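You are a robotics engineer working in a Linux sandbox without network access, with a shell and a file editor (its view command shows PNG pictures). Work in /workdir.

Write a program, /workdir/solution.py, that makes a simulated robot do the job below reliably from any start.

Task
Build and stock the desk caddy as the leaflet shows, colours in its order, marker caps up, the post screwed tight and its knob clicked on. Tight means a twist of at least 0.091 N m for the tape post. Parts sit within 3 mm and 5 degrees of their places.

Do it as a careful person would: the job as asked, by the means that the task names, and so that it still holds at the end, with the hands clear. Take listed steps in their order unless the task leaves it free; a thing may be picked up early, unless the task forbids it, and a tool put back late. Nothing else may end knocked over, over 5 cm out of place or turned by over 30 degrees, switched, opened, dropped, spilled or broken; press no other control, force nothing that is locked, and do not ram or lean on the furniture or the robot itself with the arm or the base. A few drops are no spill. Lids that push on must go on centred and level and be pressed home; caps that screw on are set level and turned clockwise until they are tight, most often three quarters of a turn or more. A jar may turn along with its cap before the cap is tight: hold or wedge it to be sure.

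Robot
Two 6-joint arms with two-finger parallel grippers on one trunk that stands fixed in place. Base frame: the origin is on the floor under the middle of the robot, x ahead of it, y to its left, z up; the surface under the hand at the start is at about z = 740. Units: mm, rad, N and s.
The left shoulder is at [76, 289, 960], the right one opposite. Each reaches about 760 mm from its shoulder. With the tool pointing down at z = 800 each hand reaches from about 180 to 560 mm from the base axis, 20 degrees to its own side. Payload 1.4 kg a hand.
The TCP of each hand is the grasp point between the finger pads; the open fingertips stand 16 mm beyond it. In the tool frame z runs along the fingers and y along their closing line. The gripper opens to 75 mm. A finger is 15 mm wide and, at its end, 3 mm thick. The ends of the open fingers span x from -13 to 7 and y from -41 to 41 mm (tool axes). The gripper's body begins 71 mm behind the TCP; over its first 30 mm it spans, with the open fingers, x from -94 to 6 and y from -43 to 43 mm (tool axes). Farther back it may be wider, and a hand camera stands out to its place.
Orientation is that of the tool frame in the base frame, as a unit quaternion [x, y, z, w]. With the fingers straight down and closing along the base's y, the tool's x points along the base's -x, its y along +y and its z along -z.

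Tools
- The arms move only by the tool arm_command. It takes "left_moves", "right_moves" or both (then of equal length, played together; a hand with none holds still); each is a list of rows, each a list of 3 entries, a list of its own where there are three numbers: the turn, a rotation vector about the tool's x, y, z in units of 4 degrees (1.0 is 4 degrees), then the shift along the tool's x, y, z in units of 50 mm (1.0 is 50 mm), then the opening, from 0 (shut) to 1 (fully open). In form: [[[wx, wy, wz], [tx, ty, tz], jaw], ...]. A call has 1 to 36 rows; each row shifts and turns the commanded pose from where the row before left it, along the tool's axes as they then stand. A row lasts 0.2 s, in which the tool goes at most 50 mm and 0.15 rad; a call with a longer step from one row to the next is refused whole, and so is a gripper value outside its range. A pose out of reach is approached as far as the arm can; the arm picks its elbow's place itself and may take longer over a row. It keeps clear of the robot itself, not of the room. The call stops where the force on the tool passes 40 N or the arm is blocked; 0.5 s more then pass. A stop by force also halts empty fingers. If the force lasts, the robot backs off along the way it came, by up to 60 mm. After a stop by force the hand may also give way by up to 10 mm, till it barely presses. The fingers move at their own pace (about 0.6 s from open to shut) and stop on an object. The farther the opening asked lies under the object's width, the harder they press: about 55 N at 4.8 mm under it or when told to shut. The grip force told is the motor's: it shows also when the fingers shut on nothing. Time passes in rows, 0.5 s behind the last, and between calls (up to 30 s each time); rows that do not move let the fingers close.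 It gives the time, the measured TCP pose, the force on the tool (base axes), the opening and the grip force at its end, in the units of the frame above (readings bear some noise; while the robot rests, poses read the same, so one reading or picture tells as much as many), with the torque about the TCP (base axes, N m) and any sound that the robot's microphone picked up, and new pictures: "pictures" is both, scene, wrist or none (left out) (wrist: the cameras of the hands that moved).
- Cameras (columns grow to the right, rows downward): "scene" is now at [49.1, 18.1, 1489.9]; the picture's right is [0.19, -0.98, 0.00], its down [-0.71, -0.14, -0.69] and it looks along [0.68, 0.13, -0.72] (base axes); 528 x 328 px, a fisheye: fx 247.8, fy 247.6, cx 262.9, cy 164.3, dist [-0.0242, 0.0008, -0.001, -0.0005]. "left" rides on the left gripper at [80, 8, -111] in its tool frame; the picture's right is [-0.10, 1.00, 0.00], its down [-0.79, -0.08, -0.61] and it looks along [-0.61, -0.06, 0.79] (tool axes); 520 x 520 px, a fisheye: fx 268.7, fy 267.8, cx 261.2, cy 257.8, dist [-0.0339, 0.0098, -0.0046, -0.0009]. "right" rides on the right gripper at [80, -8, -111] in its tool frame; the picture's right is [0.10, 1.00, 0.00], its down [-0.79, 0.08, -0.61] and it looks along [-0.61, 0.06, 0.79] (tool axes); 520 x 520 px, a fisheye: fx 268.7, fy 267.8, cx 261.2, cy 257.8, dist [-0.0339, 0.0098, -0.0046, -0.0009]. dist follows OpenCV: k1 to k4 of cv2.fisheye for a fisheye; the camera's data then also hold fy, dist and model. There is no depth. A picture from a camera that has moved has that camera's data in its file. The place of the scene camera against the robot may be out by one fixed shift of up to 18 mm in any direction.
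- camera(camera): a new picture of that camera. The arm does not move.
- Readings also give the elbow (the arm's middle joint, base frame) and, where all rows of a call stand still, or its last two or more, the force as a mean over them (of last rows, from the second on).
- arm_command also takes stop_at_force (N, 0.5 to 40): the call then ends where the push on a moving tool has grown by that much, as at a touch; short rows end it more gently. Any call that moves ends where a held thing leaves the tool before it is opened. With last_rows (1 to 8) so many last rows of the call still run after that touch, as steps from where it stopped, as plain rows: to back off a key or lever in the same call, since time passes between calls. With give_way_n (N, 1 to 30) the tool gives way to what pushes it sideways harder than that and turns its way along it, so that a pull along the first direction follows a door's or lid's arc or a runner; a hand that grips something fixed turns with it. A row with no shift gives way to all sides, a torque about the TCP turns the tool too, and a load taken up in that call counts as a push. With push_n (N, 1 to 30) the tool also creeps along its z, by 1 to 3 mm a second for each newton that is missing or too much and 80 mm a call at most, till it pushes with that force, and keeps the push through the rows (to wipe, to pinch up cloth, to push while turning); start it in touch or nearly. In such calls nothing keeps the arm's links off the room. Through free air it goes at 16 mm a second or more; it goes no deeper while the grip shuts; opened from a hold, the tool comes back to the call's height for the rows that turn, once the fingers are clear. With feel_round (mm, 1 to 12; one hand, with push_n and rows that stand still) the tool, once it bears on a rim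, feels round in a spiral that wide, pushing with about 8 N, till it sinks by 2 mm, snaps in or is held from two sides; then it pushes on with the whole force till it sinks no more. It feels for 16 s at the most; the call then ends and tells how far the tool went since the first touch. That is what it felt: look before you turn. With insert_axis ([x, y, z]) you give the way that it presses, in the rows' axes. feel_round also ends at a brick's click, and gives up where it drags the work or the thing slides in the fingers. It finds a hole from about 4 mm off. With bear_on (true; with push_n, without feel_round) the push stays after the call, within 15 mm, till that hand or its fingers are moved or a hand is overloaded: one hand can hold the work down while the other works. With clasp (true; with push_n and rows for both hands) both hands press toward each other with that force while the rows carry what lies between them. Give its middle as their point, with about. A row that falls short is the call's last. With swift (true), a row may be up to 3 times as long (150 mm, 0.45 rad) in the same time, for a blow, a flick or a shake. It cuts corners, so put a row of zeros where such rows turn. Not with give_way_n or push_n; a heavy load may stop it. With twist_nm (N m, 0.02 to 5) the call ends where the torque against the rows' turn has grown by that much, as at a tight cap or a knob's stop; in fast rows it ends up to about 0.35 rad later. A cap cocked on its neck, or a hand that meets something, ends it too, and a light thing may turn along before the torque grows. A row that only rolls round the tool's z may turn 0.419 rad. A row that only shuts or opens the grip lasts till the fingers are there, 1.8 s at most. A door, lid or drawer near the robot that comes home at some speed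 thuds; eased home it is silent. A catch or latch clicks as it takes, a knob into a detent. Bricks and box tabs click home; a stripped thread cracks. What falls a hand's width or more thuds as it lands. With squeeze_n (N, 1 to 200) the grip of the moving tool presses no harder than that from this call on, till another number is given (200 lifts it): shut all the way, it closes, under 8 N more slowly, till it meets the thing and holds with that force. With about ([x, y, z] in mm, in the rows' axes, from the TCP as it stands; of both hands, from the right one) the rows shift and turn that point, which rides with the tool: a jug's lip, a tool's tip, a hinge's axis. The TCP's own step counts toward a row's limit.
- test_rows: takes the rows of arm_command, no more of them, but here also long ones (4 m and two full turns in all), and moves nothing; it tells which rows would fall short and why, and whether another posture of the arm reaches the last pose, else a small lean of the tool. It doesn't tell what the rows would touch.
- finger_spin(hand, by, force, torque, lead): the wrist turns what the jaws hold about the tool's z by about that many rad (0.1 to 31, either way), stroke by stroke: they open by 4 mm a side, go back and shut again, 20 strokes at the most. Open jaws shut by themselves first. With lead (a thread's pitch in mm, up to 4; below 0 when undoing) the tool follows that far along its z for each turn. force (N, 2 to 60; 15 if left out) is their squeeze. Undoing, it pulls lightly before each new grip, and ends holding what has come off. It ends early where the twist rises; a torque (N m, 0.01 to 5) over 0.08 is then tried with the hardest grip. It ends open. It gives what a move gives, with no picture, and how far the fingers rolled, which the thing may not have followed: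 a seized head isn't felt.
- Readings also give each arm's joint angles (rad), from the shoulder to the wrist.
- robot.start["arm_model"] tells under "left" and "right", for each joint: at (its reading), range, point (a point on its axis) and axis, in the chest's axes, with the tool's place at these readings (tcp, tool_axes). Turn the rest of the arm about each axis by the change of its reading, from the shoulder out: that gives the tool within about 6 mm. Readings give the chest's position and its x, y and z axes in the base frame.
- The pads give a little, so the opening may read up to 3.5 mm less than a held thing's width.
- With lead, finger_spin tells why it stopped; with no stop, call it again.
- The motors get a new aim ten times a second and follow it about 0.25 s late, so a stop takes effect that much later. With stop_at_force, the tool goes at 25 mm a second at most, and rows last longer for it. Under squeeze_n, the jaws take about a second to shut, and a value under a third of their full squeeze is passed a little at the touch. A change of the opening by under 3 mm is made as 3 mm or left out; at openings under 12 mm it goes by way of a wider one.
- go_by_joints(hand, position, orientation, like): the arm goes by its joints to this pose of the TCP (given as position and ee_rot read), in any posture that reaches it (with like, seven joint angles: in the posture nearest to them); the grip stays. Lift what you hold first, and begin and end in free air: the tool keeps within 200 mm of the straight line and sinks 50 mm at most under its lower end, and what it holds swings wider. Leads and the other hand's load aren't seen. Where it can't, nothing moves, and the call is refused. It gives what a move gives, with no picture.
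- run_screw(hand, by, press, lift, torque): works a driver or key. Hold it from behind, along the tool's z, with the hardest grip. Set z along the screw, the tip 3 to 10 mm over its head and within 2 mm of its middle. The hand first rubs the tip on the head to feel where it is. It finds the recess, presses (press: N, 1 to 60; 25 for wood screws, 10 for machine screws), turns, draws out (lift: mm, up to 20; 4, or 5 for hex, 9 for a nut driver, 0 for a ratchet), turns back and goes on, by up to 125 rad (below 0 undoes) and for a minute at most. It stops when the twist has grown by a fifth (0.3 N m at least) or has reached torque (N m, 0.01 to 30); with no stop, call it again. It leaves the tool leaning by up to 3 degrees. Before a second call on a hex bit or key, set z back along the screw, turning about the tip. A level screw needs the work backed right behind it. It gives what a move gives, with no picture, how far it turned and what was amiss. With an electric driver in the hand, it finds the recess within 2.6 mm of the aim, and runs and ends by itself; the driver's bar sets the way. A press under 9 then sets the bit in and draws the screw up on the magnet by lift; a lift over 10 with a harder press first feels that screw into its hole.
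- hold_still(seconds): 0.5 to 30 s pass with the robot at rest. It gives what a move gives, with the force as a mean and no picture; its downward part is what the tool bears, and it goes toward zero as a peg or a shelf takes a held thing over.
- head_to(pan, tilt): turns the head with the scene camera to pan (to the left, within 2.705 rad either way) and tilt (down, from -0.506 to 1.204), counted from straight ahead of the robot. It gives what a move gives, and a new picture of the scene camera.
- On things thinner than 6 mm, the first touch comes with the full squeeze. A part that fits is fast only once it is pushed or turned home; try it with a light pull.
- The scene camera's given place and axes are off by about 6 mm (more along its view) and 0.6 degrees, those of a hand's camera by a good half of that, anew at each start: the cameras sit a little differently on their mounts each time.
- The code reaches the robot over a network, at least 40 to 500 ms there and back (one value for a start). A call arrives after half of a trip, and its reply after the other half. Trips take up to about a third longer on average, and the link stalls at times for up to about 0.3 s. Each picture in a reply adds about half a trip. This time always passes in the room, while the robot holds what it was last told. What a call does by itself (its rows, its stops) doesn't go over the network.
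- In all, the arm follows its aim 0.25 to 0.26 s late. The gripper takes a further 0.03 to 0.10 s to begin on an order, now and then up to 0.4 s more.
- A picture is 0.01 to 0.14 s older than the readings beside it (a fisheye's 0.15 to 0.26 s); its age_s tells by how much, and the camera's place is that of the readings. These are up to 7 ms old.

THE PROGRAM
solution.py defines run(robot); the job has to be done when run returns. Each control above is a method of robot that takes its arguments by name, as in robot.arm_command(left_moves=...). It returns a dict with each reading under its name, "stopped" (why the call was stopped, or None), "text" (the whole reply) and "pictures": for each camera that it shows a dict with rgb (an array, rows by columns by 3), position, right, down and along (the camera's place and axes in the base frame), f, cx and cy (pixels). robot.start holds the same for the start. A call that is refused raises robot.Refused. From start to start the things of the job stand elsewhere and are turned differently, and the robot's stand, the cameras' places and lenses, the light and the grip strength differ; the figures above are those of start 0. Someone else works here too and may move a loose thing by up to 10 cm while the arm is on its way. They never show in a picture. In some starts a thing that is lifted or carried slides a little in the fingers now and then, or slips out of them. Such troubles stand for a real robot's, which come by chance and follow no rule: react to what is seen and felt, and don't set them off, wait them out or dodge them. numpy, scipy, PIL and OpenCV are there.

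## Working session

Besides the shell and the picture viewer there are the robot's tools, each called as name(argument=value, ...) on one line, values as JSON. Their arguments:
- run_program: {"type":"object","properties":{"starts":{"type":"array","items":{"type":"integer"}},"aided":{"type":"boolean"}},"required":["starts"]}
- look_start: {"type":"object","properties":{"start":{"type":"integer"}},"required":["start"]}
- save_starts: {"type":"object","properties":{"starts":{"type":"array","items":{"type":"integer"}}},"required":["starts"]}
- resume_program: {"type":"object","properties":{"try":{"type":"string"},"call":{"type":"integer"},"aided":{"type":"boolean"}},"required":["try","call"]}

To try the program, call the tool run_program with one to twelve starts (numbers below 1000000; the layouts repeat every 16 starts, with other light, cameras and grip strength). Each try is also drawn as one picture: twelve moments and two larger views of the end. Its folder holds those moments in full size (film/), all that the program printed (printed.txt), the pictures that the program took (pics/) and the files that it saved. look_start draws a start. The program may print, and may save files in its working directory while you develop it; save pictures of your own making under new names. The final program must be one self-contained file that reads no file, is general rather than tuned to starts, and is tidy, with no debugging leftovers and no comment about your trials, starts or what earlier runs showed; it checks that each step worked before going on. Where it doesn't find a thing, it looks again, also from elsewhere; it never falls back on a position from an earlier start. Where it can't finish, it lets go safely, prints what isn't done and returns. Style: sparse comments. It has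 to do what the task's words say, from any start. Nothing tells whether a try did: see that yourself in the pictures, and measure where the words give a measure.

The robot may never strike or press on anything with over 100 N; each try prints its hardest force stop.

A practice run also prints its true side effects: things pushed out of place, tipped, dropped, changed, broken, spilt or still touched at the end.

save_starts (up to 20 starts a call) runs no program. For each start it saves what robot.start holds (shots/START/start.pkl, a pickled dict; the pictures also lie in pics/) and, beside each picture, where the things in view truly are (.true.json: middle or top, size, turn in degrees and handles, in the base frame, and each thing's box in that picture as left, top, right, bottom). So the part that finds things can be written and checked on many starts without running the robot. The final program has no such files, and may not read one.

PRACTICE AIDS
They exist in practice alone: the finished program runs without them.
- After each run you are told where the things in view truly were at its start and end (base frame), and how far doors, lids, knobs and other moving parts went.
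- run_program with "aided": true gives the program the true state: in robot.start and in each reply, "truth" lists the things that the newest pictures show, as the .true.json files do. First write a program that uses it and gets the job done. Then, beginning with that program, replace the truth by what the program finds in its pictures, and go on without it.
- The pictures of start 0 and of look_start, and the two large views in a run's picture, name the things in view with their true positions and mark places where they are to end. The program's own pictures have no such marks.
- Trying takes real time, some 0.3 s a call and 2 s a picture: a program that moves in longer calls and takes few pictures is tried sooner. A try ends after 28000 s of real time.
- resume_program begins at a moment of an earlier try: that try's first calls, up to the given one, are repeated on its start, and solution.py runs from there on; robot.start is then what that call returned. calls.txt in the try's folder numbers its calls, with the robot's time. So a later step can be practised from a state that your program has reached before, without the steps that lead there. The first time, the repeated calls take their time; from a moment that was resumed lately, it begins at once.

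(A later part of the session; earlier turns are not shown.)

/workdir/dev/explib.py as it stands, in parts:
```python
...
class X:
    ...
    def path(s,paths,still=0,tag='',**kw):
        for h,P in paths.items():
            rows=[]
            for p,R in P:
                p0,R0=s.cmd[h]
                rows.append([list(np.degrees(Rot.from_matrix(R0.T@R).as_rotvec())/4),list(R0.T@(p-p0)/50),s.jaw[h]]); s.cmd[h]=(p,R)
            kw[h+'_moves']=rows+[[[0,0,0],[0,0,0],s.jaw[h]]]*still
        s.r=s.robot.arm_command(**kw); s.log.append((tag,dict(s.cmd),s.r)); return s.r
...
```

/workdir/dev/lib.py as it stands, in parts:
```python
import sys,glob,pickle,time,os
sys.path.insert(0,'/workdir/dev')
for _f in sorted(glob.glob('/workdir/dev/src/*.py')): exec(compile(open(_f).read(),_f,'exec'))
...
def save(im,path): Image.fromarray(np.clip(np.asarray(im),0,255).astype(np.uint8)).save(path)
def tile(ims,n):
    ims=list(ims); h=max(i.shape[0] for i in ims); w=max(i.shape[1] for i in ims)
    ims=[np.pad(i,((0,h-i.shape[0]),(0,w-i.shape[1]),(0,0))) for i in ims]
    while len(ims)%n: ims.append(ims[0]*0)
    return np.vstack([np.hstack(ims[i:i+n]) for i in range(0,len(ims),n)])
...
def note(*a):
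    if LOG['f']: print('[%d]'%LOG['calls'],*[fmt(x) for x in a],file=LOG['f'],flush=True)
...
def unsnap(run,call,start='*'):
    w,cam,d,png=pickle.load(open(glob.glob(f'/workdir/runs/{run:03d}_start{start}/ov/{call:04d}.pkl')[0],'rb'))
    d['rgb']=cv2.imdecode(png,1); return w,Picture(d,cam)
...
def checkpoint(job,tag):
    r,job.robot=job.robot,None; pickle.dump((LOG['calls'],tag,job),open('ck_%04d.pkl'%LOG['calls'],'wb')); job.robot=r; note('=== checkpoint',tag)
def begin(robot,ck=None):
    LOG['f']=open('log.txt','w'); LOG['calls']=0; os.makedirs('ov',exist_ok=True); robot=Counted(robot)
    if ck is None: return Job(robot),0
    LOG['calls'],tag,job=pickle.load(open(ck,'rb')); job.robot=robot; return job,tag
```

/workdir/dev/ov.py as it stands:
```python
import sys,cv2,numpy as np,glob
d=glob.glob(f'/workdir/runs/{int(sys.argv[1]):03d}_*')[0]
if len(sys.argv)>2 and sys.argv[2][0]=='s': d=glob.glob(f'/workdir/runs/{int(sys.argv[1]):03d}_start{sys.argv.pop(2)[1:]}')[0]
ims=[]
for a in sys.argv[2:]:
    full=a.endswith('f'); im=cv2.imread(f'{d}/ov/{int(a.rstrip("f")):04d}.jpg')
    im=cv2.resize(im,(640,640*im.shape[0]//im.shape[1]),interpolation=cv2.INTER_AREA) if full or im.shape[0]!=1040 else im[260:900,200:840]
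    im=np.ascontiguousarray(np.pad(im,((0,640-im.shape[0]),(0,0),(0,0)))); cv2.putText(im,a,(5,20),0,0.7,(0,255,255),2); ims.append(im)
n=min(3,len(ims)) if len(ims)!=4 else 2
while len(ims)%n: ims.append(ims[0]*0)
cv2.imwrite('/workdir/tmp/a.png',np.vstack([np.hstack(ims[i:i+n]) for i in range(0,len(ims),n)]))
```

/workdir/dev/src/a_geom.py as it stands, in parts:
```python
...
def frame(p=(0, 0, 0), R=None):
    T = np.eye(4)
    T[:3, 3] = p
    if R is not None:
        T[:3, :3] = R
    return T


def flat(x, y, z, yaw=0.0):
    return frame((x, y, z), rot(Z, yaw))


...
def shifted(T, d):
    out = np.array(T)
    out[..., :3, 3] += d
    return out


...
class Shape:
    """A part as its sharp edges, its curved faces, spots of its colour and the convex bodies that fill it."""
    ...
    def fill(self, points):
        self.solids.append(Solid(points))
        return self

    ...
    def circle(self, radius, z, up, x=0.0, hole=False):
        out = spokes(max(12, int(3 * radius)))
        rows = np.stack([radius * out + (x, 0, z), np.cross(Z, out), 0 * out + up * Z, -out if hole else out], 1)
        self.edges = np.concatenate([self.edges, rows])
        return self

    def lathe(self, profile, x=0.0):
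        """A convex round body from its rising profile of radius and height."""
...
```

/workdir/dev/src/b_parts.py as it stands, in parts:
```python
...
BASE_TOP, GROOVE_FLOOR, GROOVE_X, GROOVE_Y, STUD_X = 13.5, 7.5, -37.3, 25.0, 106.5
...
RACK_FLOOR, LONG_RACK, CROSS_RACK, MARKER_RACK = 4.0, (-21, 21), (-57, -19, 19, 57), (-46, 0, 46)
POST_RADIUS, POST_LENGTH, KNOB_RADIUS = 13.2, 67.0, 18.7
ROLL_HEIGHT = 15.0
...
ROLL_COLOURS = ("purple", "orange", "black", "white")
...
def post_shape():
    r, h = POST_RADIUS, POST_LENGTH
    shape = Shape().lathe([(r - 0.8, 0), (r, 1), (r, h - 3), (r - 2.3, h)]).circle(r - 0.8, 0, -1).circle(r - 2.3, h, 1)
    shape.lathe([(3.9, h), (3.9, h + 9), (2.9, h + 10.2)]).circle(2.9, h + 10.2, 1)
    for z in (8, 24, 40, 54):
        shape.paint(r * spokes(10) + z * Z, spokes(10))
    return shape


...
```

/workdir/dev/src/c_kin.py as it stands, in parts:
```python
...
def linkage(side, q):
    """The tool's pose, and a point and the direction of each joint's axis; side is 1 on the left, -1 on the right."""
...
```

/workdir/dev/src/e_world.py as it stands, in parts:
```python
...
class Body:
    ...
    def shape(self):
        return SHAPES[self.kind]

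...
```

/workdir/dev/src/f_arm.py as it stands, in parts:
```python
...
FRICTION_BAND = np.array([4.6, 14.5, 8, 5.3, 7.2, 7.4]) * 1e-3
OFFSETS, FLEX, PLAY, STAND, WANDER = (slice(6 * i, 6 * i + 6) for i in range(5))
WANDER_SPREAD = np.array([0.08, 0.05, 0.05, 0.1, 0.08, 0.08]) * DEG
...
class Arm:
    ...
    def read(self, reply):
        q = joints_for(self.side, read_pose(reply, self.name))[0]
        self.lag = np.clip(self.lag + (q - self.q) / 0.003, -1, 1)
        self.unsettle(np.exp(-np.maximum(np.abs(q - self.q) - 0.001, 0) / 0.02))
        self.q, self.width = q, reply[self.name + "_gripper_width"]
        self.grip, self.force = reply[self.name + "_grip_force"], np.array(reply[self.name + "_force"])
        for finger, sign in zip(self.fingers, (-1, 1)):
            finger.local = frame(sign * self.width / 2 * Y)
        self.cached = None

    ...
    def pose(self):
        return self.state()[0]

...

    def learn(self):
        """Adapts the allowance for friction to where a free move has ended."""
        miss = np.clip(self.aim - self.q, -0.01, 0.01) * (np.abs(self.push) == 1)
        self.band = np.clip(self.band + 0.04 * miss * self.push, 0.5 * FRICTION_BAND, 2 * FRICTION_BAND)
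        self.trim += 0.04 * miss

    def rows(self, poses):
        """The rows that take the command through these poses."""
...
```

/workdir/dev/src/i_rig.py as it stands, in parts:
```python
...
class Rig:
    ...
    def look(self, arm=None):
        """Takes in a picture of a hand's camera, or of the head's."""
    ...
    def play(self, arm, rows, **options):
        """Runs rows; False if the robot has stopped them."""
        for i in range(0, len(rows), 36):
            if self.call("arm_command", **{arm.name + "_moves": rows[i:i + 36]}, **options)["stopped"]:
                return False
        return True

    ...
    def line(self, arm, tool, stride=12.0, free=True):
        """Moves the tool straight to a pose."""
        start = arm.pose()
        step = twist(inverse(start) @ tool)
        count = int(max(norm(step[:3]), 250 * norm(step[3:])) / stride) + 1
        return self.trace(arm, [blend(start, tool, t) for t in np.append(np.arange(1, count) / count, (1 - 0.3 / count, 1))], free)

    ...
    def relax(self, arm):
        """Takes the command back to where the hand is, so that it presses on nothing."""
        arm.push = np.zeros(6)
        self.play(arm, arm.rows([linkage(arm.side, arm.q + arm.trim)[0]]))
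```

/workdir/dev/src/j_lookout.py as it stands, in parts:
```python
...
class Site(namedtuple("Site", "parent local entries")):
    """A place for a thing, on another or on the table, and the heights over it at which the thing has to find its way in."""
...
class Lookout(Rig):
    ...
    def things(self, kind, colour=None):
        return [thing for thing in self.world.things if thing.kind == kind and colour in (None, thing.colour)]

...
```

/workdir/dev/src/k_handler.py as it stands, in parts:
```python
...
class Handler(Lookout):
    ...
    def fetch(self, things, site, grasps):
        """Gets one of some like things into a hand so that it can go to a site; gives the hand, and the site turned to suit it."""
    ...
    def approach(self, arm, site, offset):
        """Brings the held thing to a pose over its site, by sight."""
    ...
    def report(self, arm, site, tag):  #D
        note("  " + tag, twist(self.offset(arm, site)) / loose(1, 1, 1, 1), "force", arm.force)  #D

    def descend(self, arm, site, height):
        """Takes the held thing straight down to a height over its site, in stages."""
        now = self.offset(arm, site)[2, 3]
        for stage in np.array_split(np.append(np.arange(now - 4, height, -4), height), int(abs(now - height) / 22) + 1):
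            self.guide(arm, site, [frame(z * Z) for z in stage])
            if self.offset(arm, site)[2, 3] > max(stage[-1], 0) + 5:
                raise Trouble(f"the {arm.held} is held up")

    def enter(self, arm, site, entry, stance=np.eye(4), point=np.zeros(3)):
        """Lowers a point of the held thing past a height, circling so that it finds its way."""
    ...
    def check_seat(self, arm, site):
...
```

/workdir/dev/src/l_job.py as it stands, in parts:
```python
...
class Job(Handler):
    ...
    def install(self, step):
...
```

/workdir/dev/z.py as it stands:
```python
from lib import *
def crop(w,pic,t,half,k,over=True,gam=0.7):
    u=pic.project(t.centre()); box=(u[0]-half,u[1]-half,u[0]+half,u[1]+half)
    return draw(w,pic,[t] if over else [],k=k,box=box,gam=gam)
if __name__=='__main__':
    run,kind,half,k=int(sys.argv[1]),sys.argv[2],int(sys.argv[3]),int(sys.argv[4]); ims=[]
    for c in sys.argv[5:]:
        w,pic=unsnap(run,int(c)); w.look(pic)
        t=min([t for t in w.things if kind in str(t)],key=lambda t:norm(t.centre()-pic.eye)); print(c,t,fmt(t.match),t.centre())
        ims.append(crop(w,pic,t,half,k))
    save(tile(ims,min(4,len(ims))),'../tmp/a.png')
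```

```bash
cd /workdir/dev/src; python - <<'E'
def sub(f,a,b,n=1):
    s=open(f).read(); assert s.count(a)>=1,(f,a); open(f,'w').write(s.replace(a,b) if n==0 else s.replace(a,b,n))
sub('b_parts.py','''    shape = Shape().lathe([(r - 0.8, 0), (r, 1), (r, h - 3), (r - 2.3, h)]).circle(r - 0.8, 0, -1).circle(r - 2.3, h, 1)
''','''    shape = Shape().lathe([(r - 0.5, POST_FOOT), (r, POST_FOOT + 0.5), (r, h - 3), (r - 2.3, h)]).fill(rod(0 * Z, 3 * Z, 6))
    shape.circle(r - 0.5, POST_FOOT, -1).circle(r - 2.3, h, 1)
''')
sub('b_parts.py','POST_RADIUS, POST_LENGTH, KNOB_RADIUS = 13.2, 67.0, 18.7','POST_RADIUS, POST_LENGTH, POST_FOOT, KNOB_RADIUS = 13.2, 67.0, 1.8, 18.7')
sub('f_arm.py','''        self.grip, self.force = reply[self.name + "_grip_force"], np.array(reply[self.name + "_force"])
''','''        self.force, self.torque = np.array(reply[self.name + "_force"]), np.array(reply[self.name + "_wrist_torque"])
        self.grip = reply[self.name + "_grip_force"]  #D
''')
sub('f_arm.py','''    def learn(self):''','''    def pressing(self, q, newtons):
        """The pose to command so that the hand, held up at these angles, presses straight down."""
        T, points, axes = linkage(self.side, q)
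        return linkage(self.side, q - newtons * np.cross(axes, T[:3, 3] - points)[:, 2] / 1000 / STIFFNESS)[0]

    def learn(self):''')
sub('f_arm.py','''OFFSETS, FLEX''','''STIFFNESS = np.array([80.0, 80, 80, 40, 15, 15])
OFFSETS, FLEX''')
E
cd /workdir; cat > solution.py <<'E'
import sys; sys.path.insert(0,'/workdir/dev')
from lib import *
def run(robot):
    job,first=begin(robot,'/workdir/runs/026_start14/ck_0170.pkl')
    post=job.things('post')[0]; base=job.base; arm=job.arms[0]
    job.line(arm,shifted(arm.pose(),40*Z))
    for i,colour in enumerate(ROLL_COLOURS):
        job.install(Step('roll',colour,Site(base,flat(STUD_X,0,BASE_TOP+15*i),(65.2-15*i,)),job.straight_in)); checkpoint(job,colour)
    arm,site=job.fetch(job.things('knob'),Site(base,flat(STUD_X,0,78.7),(10,)),GRASPS['knob']); checkpoint(job,'knob held')
    job.approach(arm,site,frame(15*Z)); checkpoint(job,'over')
    job.enter(arm,site,10); job.descend(arm,site,3); job.report(arm,site,'down'); job.look(arm); job.report(arm,site,'seen'); job.site=site; checkpoint(job,'on')
    q=arm.q.copy()
    for F in (3,6,9,12,15,18,21,24,28):
        job.play(arm,arm.rows([arm.pressing(q,F)]*3)); job.report(arm,site,'press %d'%F); note(job.robot.last['text'].split('head pan')[1],arm.torque*100)
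    job.relax(arm); job.check_seat(arm,site)
E
```

```text
(no output)
```

resume_program(try="026_start14", call=170)

```text
start 14: the program crashed; ended at 621 s after 119 calls; force stops 0; side effects: caddy knob is still touched; picture: runs/028_start14/film.png
truly, at the start (base frame, mm): caddy base middle [464.0, 97.0, 753.0], turned -101.0 degrees; long caddy wall middle [298.0, 74.0, 772.0], turned -85.0 degrees; long caddy wall middle [340.0, 77.0, 772.0], turned -85.0 degrees; caddy cross wall middle [519.0, 412.0, 777.0], turned -38.0 degrees; caddy cross wall middle [496.0, 382.0, 777.0], turned -38.0 degrees; caddy cross wall middle [473.0, 353.0, 777.0], turned -38.0 degrees; caddy cross wall middle [449.0, 323.0, 777.0], turned -38.0 degrees; marker plate middle [329.0, 405.0, 748.0], turned -171.0 degrees; red felt marker middle [496.0, -200.0, 805.0], turned -101.0 degrees; blue felt marker middle [513.0, -110.0, 805.0], turned -101.0 degrees; green felt marker middle [504.0, -155.0, 805.0], turned -101.0 degrees; yellow memo block middle [339.0, 230.0, 779.0], turned 161.0 degrees; pink memo block middle [255.0, 282.0, 779.0], turned 170.0 degrees; purple tape roll middle [345.0, -190.0, 747.0], turned 10.0 degrees; orange tape roll middle [413.0, -197.0, 747.0], turned -175.0 degrees; black tape roll middle [397.0, -118.0, 747.0], turned 152.0 degrees
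truly, at the end (base frame, mm): caddy base middle [475.0, 101.0, 753.0], turned -120.0 degrees; long caddy wall middle [298.0, 74.0, 772.0], turned -85.0 degrees; long caddy wall middle [340.0, 77.0, 772.0], turned -85.0 degrees; caddy cross wall middle [519.0, 412.0, 777.0], turned -38.0 degrees; caddy cross wall middle [496.0, 382.0, 777.0], turned -38.0 degrees; caddy cross wall middle [473.0, 353.0, 777.0], turned -38.0 degrees; caddy cross wall middle [449.0, 323.0, 777.0], turned -38.0 degrees; marker plate middle [329.0, 405.0, 748.0], turned -171.0 degrees; red felt marker middle [496.0, -200.0, 805.0], turned -101.0 degrees; blue felt marker middle [513.0, -110.0, 805.0], turned -101.0 degrees; green felt marker middle [504.0, -155.0, 805.0], turned -101.0 degrees; yellow memo block middle [339.0, 230.0, 779.0], turned 161.0 degrees; pink memo block middle [255.0, 282.0, 779.0], turned 170.0 degrees; purple tape roll middle [422.0, 10.0, 761.0], turned -141.0 degrees; orange tape roll middle [421.0, 9.0, 776.0], turned -131.0 degrees; black tape roll middle [421.0, 9.0, 791.0], turned 168.0 degrees
Traceback (most recent call last):
  File "solution.py", line 15, in run
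    job.relax(arm); job.check_seat(arm,site)
                    ~~~~~~~~~~~~~~^^^^^^^^^^
  File "/workdir/dev/src/k_handler.py", line 200, in check_seat
    raise Trouble(f"the {arm.held} does not sit right")
lib.Trouble: the knob does not sit right
```

```bash
cd /workdir; cat runs/028_*/log.txt | cut -c1-250
```

```text
[171] plan purple roll right 1.77 lean 20.00 (2.4 0.0 18.1) None
[174]   sight purple roll <e0.89 c0.91 s1.00 n133>
[176]   sight purple roll <e0.88 c0.90 s1.00 n135>
[179]   at grasp (-0.8 -0.8 -0.7 0.2 -0.1 -0.1)
[180]   width 41.20 grip 11.90
[182]   held <e0.71 c0.65 s0.88 n119> width 41.20 (3.0 -0.1 2.0 -0.1 -1.1 -0.1)
[184]   sight base <e0.99 c0.92 s0.89 n551>
[184]   approach <e0.95 c0.95 s0.90 n106> (-0.2 -1.7 12.0 -0.3 -0.3 0.1) grip (3.1 -0.1 1.6 -0.1 -0.6 -0.1)
[186]   sight base <e0.99 c0.92 s0.87 n541>
[186]   approach <e0.96 c0.95 s0.91 n120> (-0.3 -1.4 -0.9 -0.2 -0.1 0.1) grip (3.2 -0.1 1.5 0.0 -0.4 -0.1)
[187]   ready (-0.1 -0.7 -0.2 -0.1 -0.1 0.2)
[188]   entry 65.20 (-0.1 0.0 59.5) (1.4 0.9 -0.5)
[191]   down (0.1 0.2 2.1 0.0 0.1 -0.1) force (-1.4 -1.6 3.7)
[192]   seen (-1.0 0.5 2.6 0.1 0.2 -0.0) force (-1.5 -0.9 4.3)
[196]   sight purple roll <e1.00 c0.94 s0.55 n73>
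[196]   released (-0.9 0.7 1.4 -0.1 -0.2 0.0)
[196] === checkpoint purple
[196] plan orange roll right 1.93 lean 10.00 (-1.2 0.0 18.4) None
[198]   sight orange roll <e0.98 c0.89 s1.00 n144>
[200]   sight orange roll <e0.94 c0.86 s1.00 n144>
[201]   at grasp (0.2 0.3 -0.0 -0.1 0.0 -0.1)
[202]   width 41.00 grip 10.10
[204]   held <e0.96 c0.57 s0.79 n114> width 41.00 (-0.6 -0.0 -1.7 -0.1 0.7 0.0)
[206]   sight base <e0.83 c0.72 s0.93 n716>
[206]   approach <e0.69 c0.70 s0.79 n114> (1.5 1.7 13.8 -0.3 -0.0 0.3) grip (-1.1 0.1 -0.8 -0.0 0.7 -0.0)
[208]   sight base <e0.83 c0.74 s0.93 n708>
[208]   approach <e0.80 c0.68 s0.81 n117> (-1.0 1.2 -0.6 0.1 0.2 0.1) grip (-1.1 0.1 -0.8 -0.1 0.8 -0.0)
[209]   ready (0.5 0.6 -0.7 0.1 -0.2 -0.1)
[210]   entry 50.20 (0.7 -0.5 44.3) (1.2 1.3 0.9)
[213]   down (0.0 -0.2 0.2 -0.2 -0.0 -0.0) force (0.6 0.5 3.3)
[214]   seen (0.3 0.4 0.6 -0.2 0.1 0.0) force (0.0 0.4 4.3)
[218]   sight orange roll <e0.84 c0.83 s0.67 n96>
[218]   released (0.6 0.3 0.5 -0.0 0.1 -0.0)
[218] === checkpoint orange
[218] plan black roll right 1.93 lean 10.00 (-1.2 0.0 18.4) None
[220]   sight black roll <e0.82 c0.41 s1.00 n144>
[222]   sight black roll <e0.84 c0.51 s1.00 n144>
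[223]   at grasp (0.9 0.5 0.3 -0.1 0.2 -0.0)
[224]   width 41.00 grip 14.90
[226]   held <e0.89 c0.33 s0.80 n115> width 41.00 (-0.4 0.0 -1.2 -0.1 0.3 0.0)
[228]   sight base <e0.83 c0.82 s0.65 n510>
[228]   approach <e0.82 c0.28 s0.85 n122> (-0.1 2.7 13.7 0.2 0.0 0.2) grip (-0.8 0.1 -0.5 -0.1 0.3 0.0)
[230]   sight base <e0.81 c0.82 s0.64 n502>
[230]   approach <e0.85 c0.28 s0.79 n114> (-1.0 -0.3 -4.0 -0.2 0.2 0.1) grip (-0.7 0.1 -0.7 -0.1 0.2 0.0)
[231]   ready (0.8 0.5 0.5 -0.0 -0.2 0.1)
[232]   entry 35.20 (0.5 0.6 29.6) (1.9 1.1 1.1)
[234]   down (-0.4 0.6 -0.2 -0.0 0.2 0.0) force (0.0 1.0 3.0)
[235]   seen (0.1 0.5 0.3 0.2 0.1 0.0) force (0.5 0.2 3.9)
[239]   sight black roll <e0.79 c0.34 s0.60 n87>
[239]   released (0.1 0.6 0.2 0.4 0.0 0.0)
[239] === checkpoint black
[239] plan white roll right 1.93 lean 10.00 (-1.2 0.0 18.4) None
[241]   sight white roll <e0.91 c0.44 s1.00 n144>
[243]   sight white roll <e0.94 c0.29 s1.00 n144>
[245]   at grasp (0.3 0.1 -0.6 -0.2 0.1 -0.0)
[246]   width 41.00 grip 9.90
[248]   held <e0.68 c0.10 s0.85 n122> width 41.00 (2.4 -0.1 0.1 -0.1 0.3 0.0)
[250]   sight base <e0.86 c0.86 s0.65 n509>
[250]   approach <e0.84 c0.22 s0.84 n121> (-1.0 0.9 13.4 0.1 0.1 0.2) grip (2.3 -0.2 0.3 -0.3 0.4 0.0)
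[252]   sight base <e0.85 c0.84 s0.64 n506>
[252]   approach <e0.90 c0.22 s0.86 n124> (-0.0 1.3 1.7 0.3 -0.1 0.2) grip (2.3 -0.2 0.3 -0.2 0.5 0.0)
[253]   ready (0.7 0.3 -1.0 -0.0 -0.1 -0.1)
[254]   entry 20.20 (-0.4 0.1 15.5) (-3.2 -3.3 0.8)
[255]   down (0.1 0.5 1.9 -0.0 0.2 -0.1) force (2.9 2.7 5.4)
[256]   seen (-1.0 0.4 2.9 -0.2 0.8 0.0) force (2.6 1.3 4.6)
[260]   sight white roll <e0.92 c0.34 s0.80 n115>
[260]   released (0.3 0.7 2.2 0.1 0.1 -0.0)
[260] === checkpoint white
[260] plan knob right 2.00 lean 0.00 (0.0 0.0 18.5) None
[262]   sight knob <e0.72 c0.73 s0.83 n100>
[264]   sight knob <e0.58 c0.80 s0.83 n97>
[267]   at grasp (-0.1 1.7 2.4 -0.3 0.0 0.1)
[268]   width 36.80 grip 52.60
[270]   held <e0.74 c0.80 s0.63 n73> width 36.80 (-2.5 0.1 0.9 0.0 1.5 0.0)
[270] === checkpoint knob held
[272]   sight base <e0.89 c0.92 s0.92 n686>
[272]   approach <e0.92 c0.76 s0.62 n73> (0.6 0.0 10.5 -0.1 -0.1 0.2) grip (-3.2 0.2 2.1 0.1 1.8 0.0)
[274]   sight base <e0.90 c0.91 s0.89 n662>
[274]   approach <e0.86 c0.86 s0.63 n73> (-0.3 -0.8 -2.0 -0.4 -0.2 -0.3) grip (-3.2 0.2 2.1 0.1 1.6 0.0)
[275]   ready (-0.4 -1.1 -3.9 -0.2 0.0 -0.0)
[275] === checkpoint over
[276]   entry 10 (0.3 1.1 2.4) (-1.9 -0.8 0.1)
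[277]   down (-0.2 0.3 2.7 0.0 0.0 0.0) force (-3.8 -0.9 -0.7)
[278]   seen (0.4 0.5 2.9 0.0 -0.3 -0.0) force (-3.2 -2.1 -1.1)
[278] === checkpoint on
[279]   press 3 (1.1 -0.0 -0.5 0.0 -0.5 -0.0) force (0.8 0.6 1.9)
[279] , tilt: [0.0, 1.052] (-3.0 5.0 3.0)
[280]   press 6 (1.1 -0.6 -3.7 0.0 -0.6 -0.1) force (-0.1 0.0 4.4)
[280] , tilt: [0.0, 1.052] (2.0 0.0 5.0)
[281]   press 9 (1.3 -1.0 -4.7 -0.3 -0.5 -0.1) force (1.3 0.7 6.3)
[281] , tilt: [0.0, 1.052] (-5.0 8.0 3.0)
[282]   press 12 (1.0 -1.6 -5.3 -0.4 -0.5 -0.1) force (-2.1 -2.4 9.4)
[282] , tilt: [0.0, 1.052] (-8.0 8.0 2.0)
[283]   press 15 (0.9 -1.2 -6.1 -0.3 -0.5 -0.1) force (4.3 3.1 12.8)
[283] , tilt: [0.0, 1.052] (-14.0 6.0 6.0)
[284]   press 18 (1.2 -1.5 -7.0 -0.4 -0.5 -0.1) force (1.3 1.1 15.7)
[284] , tilt: [0.0, 1.052] (-13.0 10.0 -1.0)
[285]   press 21 (0.9 -2.2 -8.2 -0.7 -0.4 -0.1) force (-1.5 -1.3 17.2)
[285] , tilt: [0.0, 1.052] (-13.0 -2.0 1.0)
[286] ODD {'heard': 'snap'}
[286]   press 24 (0.8 -2.7 -10.2 -0.8 -0.4 -0.1) force (2.6 2.4 19.9)
[286] , tilt: [0.0, 1.052]
heard: snap (-30.0 15.0 5.0)
[287]   press 28 (0.5 -3.8 -11.5 -1.1 -0.4 -0.1) force (-0.4 0.6 23.2)
[287] , tilt: [0.0, 1.052] (-20.0 4.0 2.0)
[289]   seen (0.5 0.7 -3.8 0.2 1.6 -0.2) force (-5.4 -4.1 0.7)
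```

```bash
cd /workdir/dev; python ov.py 28 182 248 260 264 278 289
```

```text
(no output)
```

View /workdir/tmp/a.png

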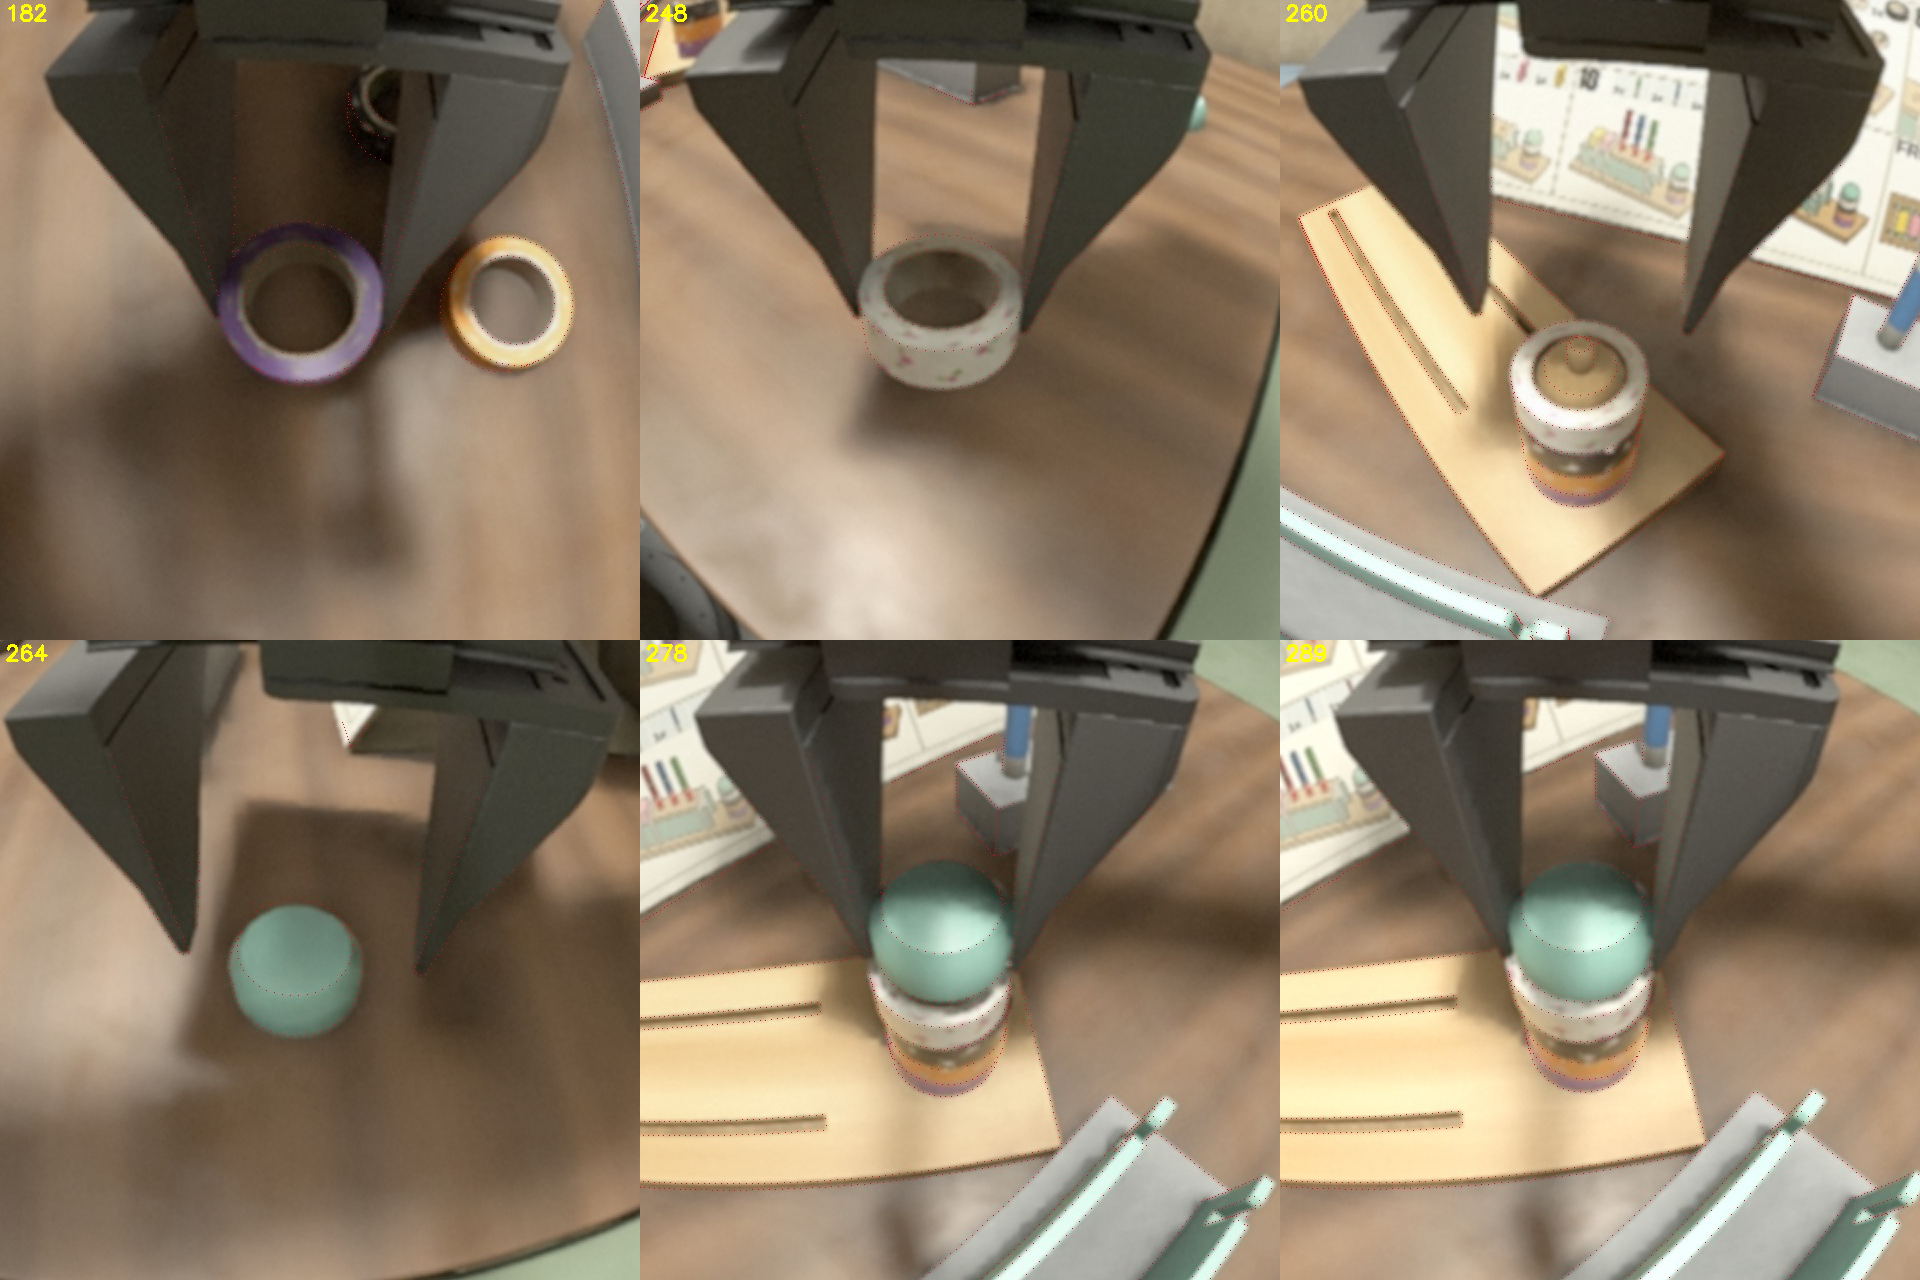

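```bash
cd /workdir/dev; cat fitshape.py f2.py; python - <<'E'
from z import *
ims=[]
for run,c,kind in ((28,241,'white roll'),(28,243,'white roll'),(28,248,'white roll'),(28,260,'white roll'),(28,262,'knob'),(28,264,'knob'),(28,270,'knob'),(28,289,'knob')):
    w,pic=unsnap(run,c); w.look(pic); t=[t for t in w.things if kind in str(t)][0]
    ims.append(crop(w,pic,t,50,4))
save(tile(ims,4),'../tmp/a.png')
E
```

```text
from z import *
from scipy.optimize import minimize
def score(pic,w,t,sig):
    os_=w.outlines(pic,[t])
    if not os_: return 0
    o=os_[0]; im=pic.blurs[sig]
    f=lambda d:cv2.remap(im,(o.uv+d*o.normals)[None,:,0].astype(np.float32),(o.uv+d*o.normals)[None,:,1].astype(np.float32),cv2.INTER_CUBIC)[0]
    g=norm(f(0.7)-f(-0.7))
    return np.average(np.sqrt(g+0.01),weights=o.length+1e-6)
def fit(kind,make,p0,shots,free=lambda p:None,half=60):
    V=[]
    for run,c in shots:
        w,pic=unsnap(run,c); ts=[t for t in w.things if t.kind==kind and t.known]; t=min(ts,key=lambda t:norm(t.centre()-pic.eye))
        t.known=False; w.look(pic); t.known=True
        pic.blurs={s:cv2.GaussianBlur(np.log(pic.rgb.astype(np.float32)+15),(0,0),s) for s in (3,1.5,0.7)}; V.append((w,pic,t))
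    P0=V[-1][2].pose().copy(); n=len(V)
    def setp(x):
        SHAPES[kind]=make(*x[2:2+len(p0)])
        for i,(w,pic,t) in enumerate(V): t.parent=None; t.local=shifted(P0,np.r_[x[:2],0]+x[2+len(p0)+2*i:][:2]@pic.pose[:3,:2].T)
    def cost(x,sig):
        setp(x); return -sum(score(pic,w,t,sig) for w,pic,t in V)+0.003*(x[2+len(p0):]**2).sum()
    x=np.r_[0,0,p0,np.zeros(2*n)]; rng=np.random.default_rng(0)
    for sig,st in ((3,2),(1.5,0.8),(0.7,0.4),(0.7,0.15)):
        best=cost(x,sig)
        for it in range(450):
            y=x+rng.normal(size=len(x))*st*(rng.random(len(x))<0.22)*np.r_[np.ones(2+len(p0)),np.full(2*n,0.4)]; c=cost(y,sig)
            if c<best: x,best=y,c
        print(sig,'%.3f'%best,x)
    setp(x); save(tile([crop(w,pic,t,half,4) for w,pic,t in V],min(4,n)),'../tmp/a.png')
from fitshape import *
def knob(dr0,r1,r2,h1,h2,H):
    h1=np.clip(h1,1,5); h2=np.clip(h2,9,17); r0=r1-np.clip(dr0,0.5,4)
    return Shape().lathe([(r0,0),(r1,h1),(r1,h2),(r2,H)]).circle(r0,0,-1).circle(r2,H,1)
def post(r,H,b,hp,c):
    a=3; rp=3.9; hp=np.clip(hp,8,12); c=np.clip(c,0.3,3.5)
    return Shape().lathe([(r-c,0),(r,c),(r,H-a),(r-b,H)]).circle(r-c,0,-1).circle(r-b,H,1).lathe([(rp,H),(rp,H+hp-1),(rp-1,H+hp)]).circle(rp-1,H+hp,1)
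if sys.argv[1]=='k': fit('knob',knob,[2,18.7,15.3,3,14,20.5],[(18,211),(18,213),(18,215),(19,255),(19,257),(19,259),(19,261)])
else: fit('post',post,[13.2,68,2.5,10,2],[(19,229),(19,231),(19,235),(19,237)],half=90)
```

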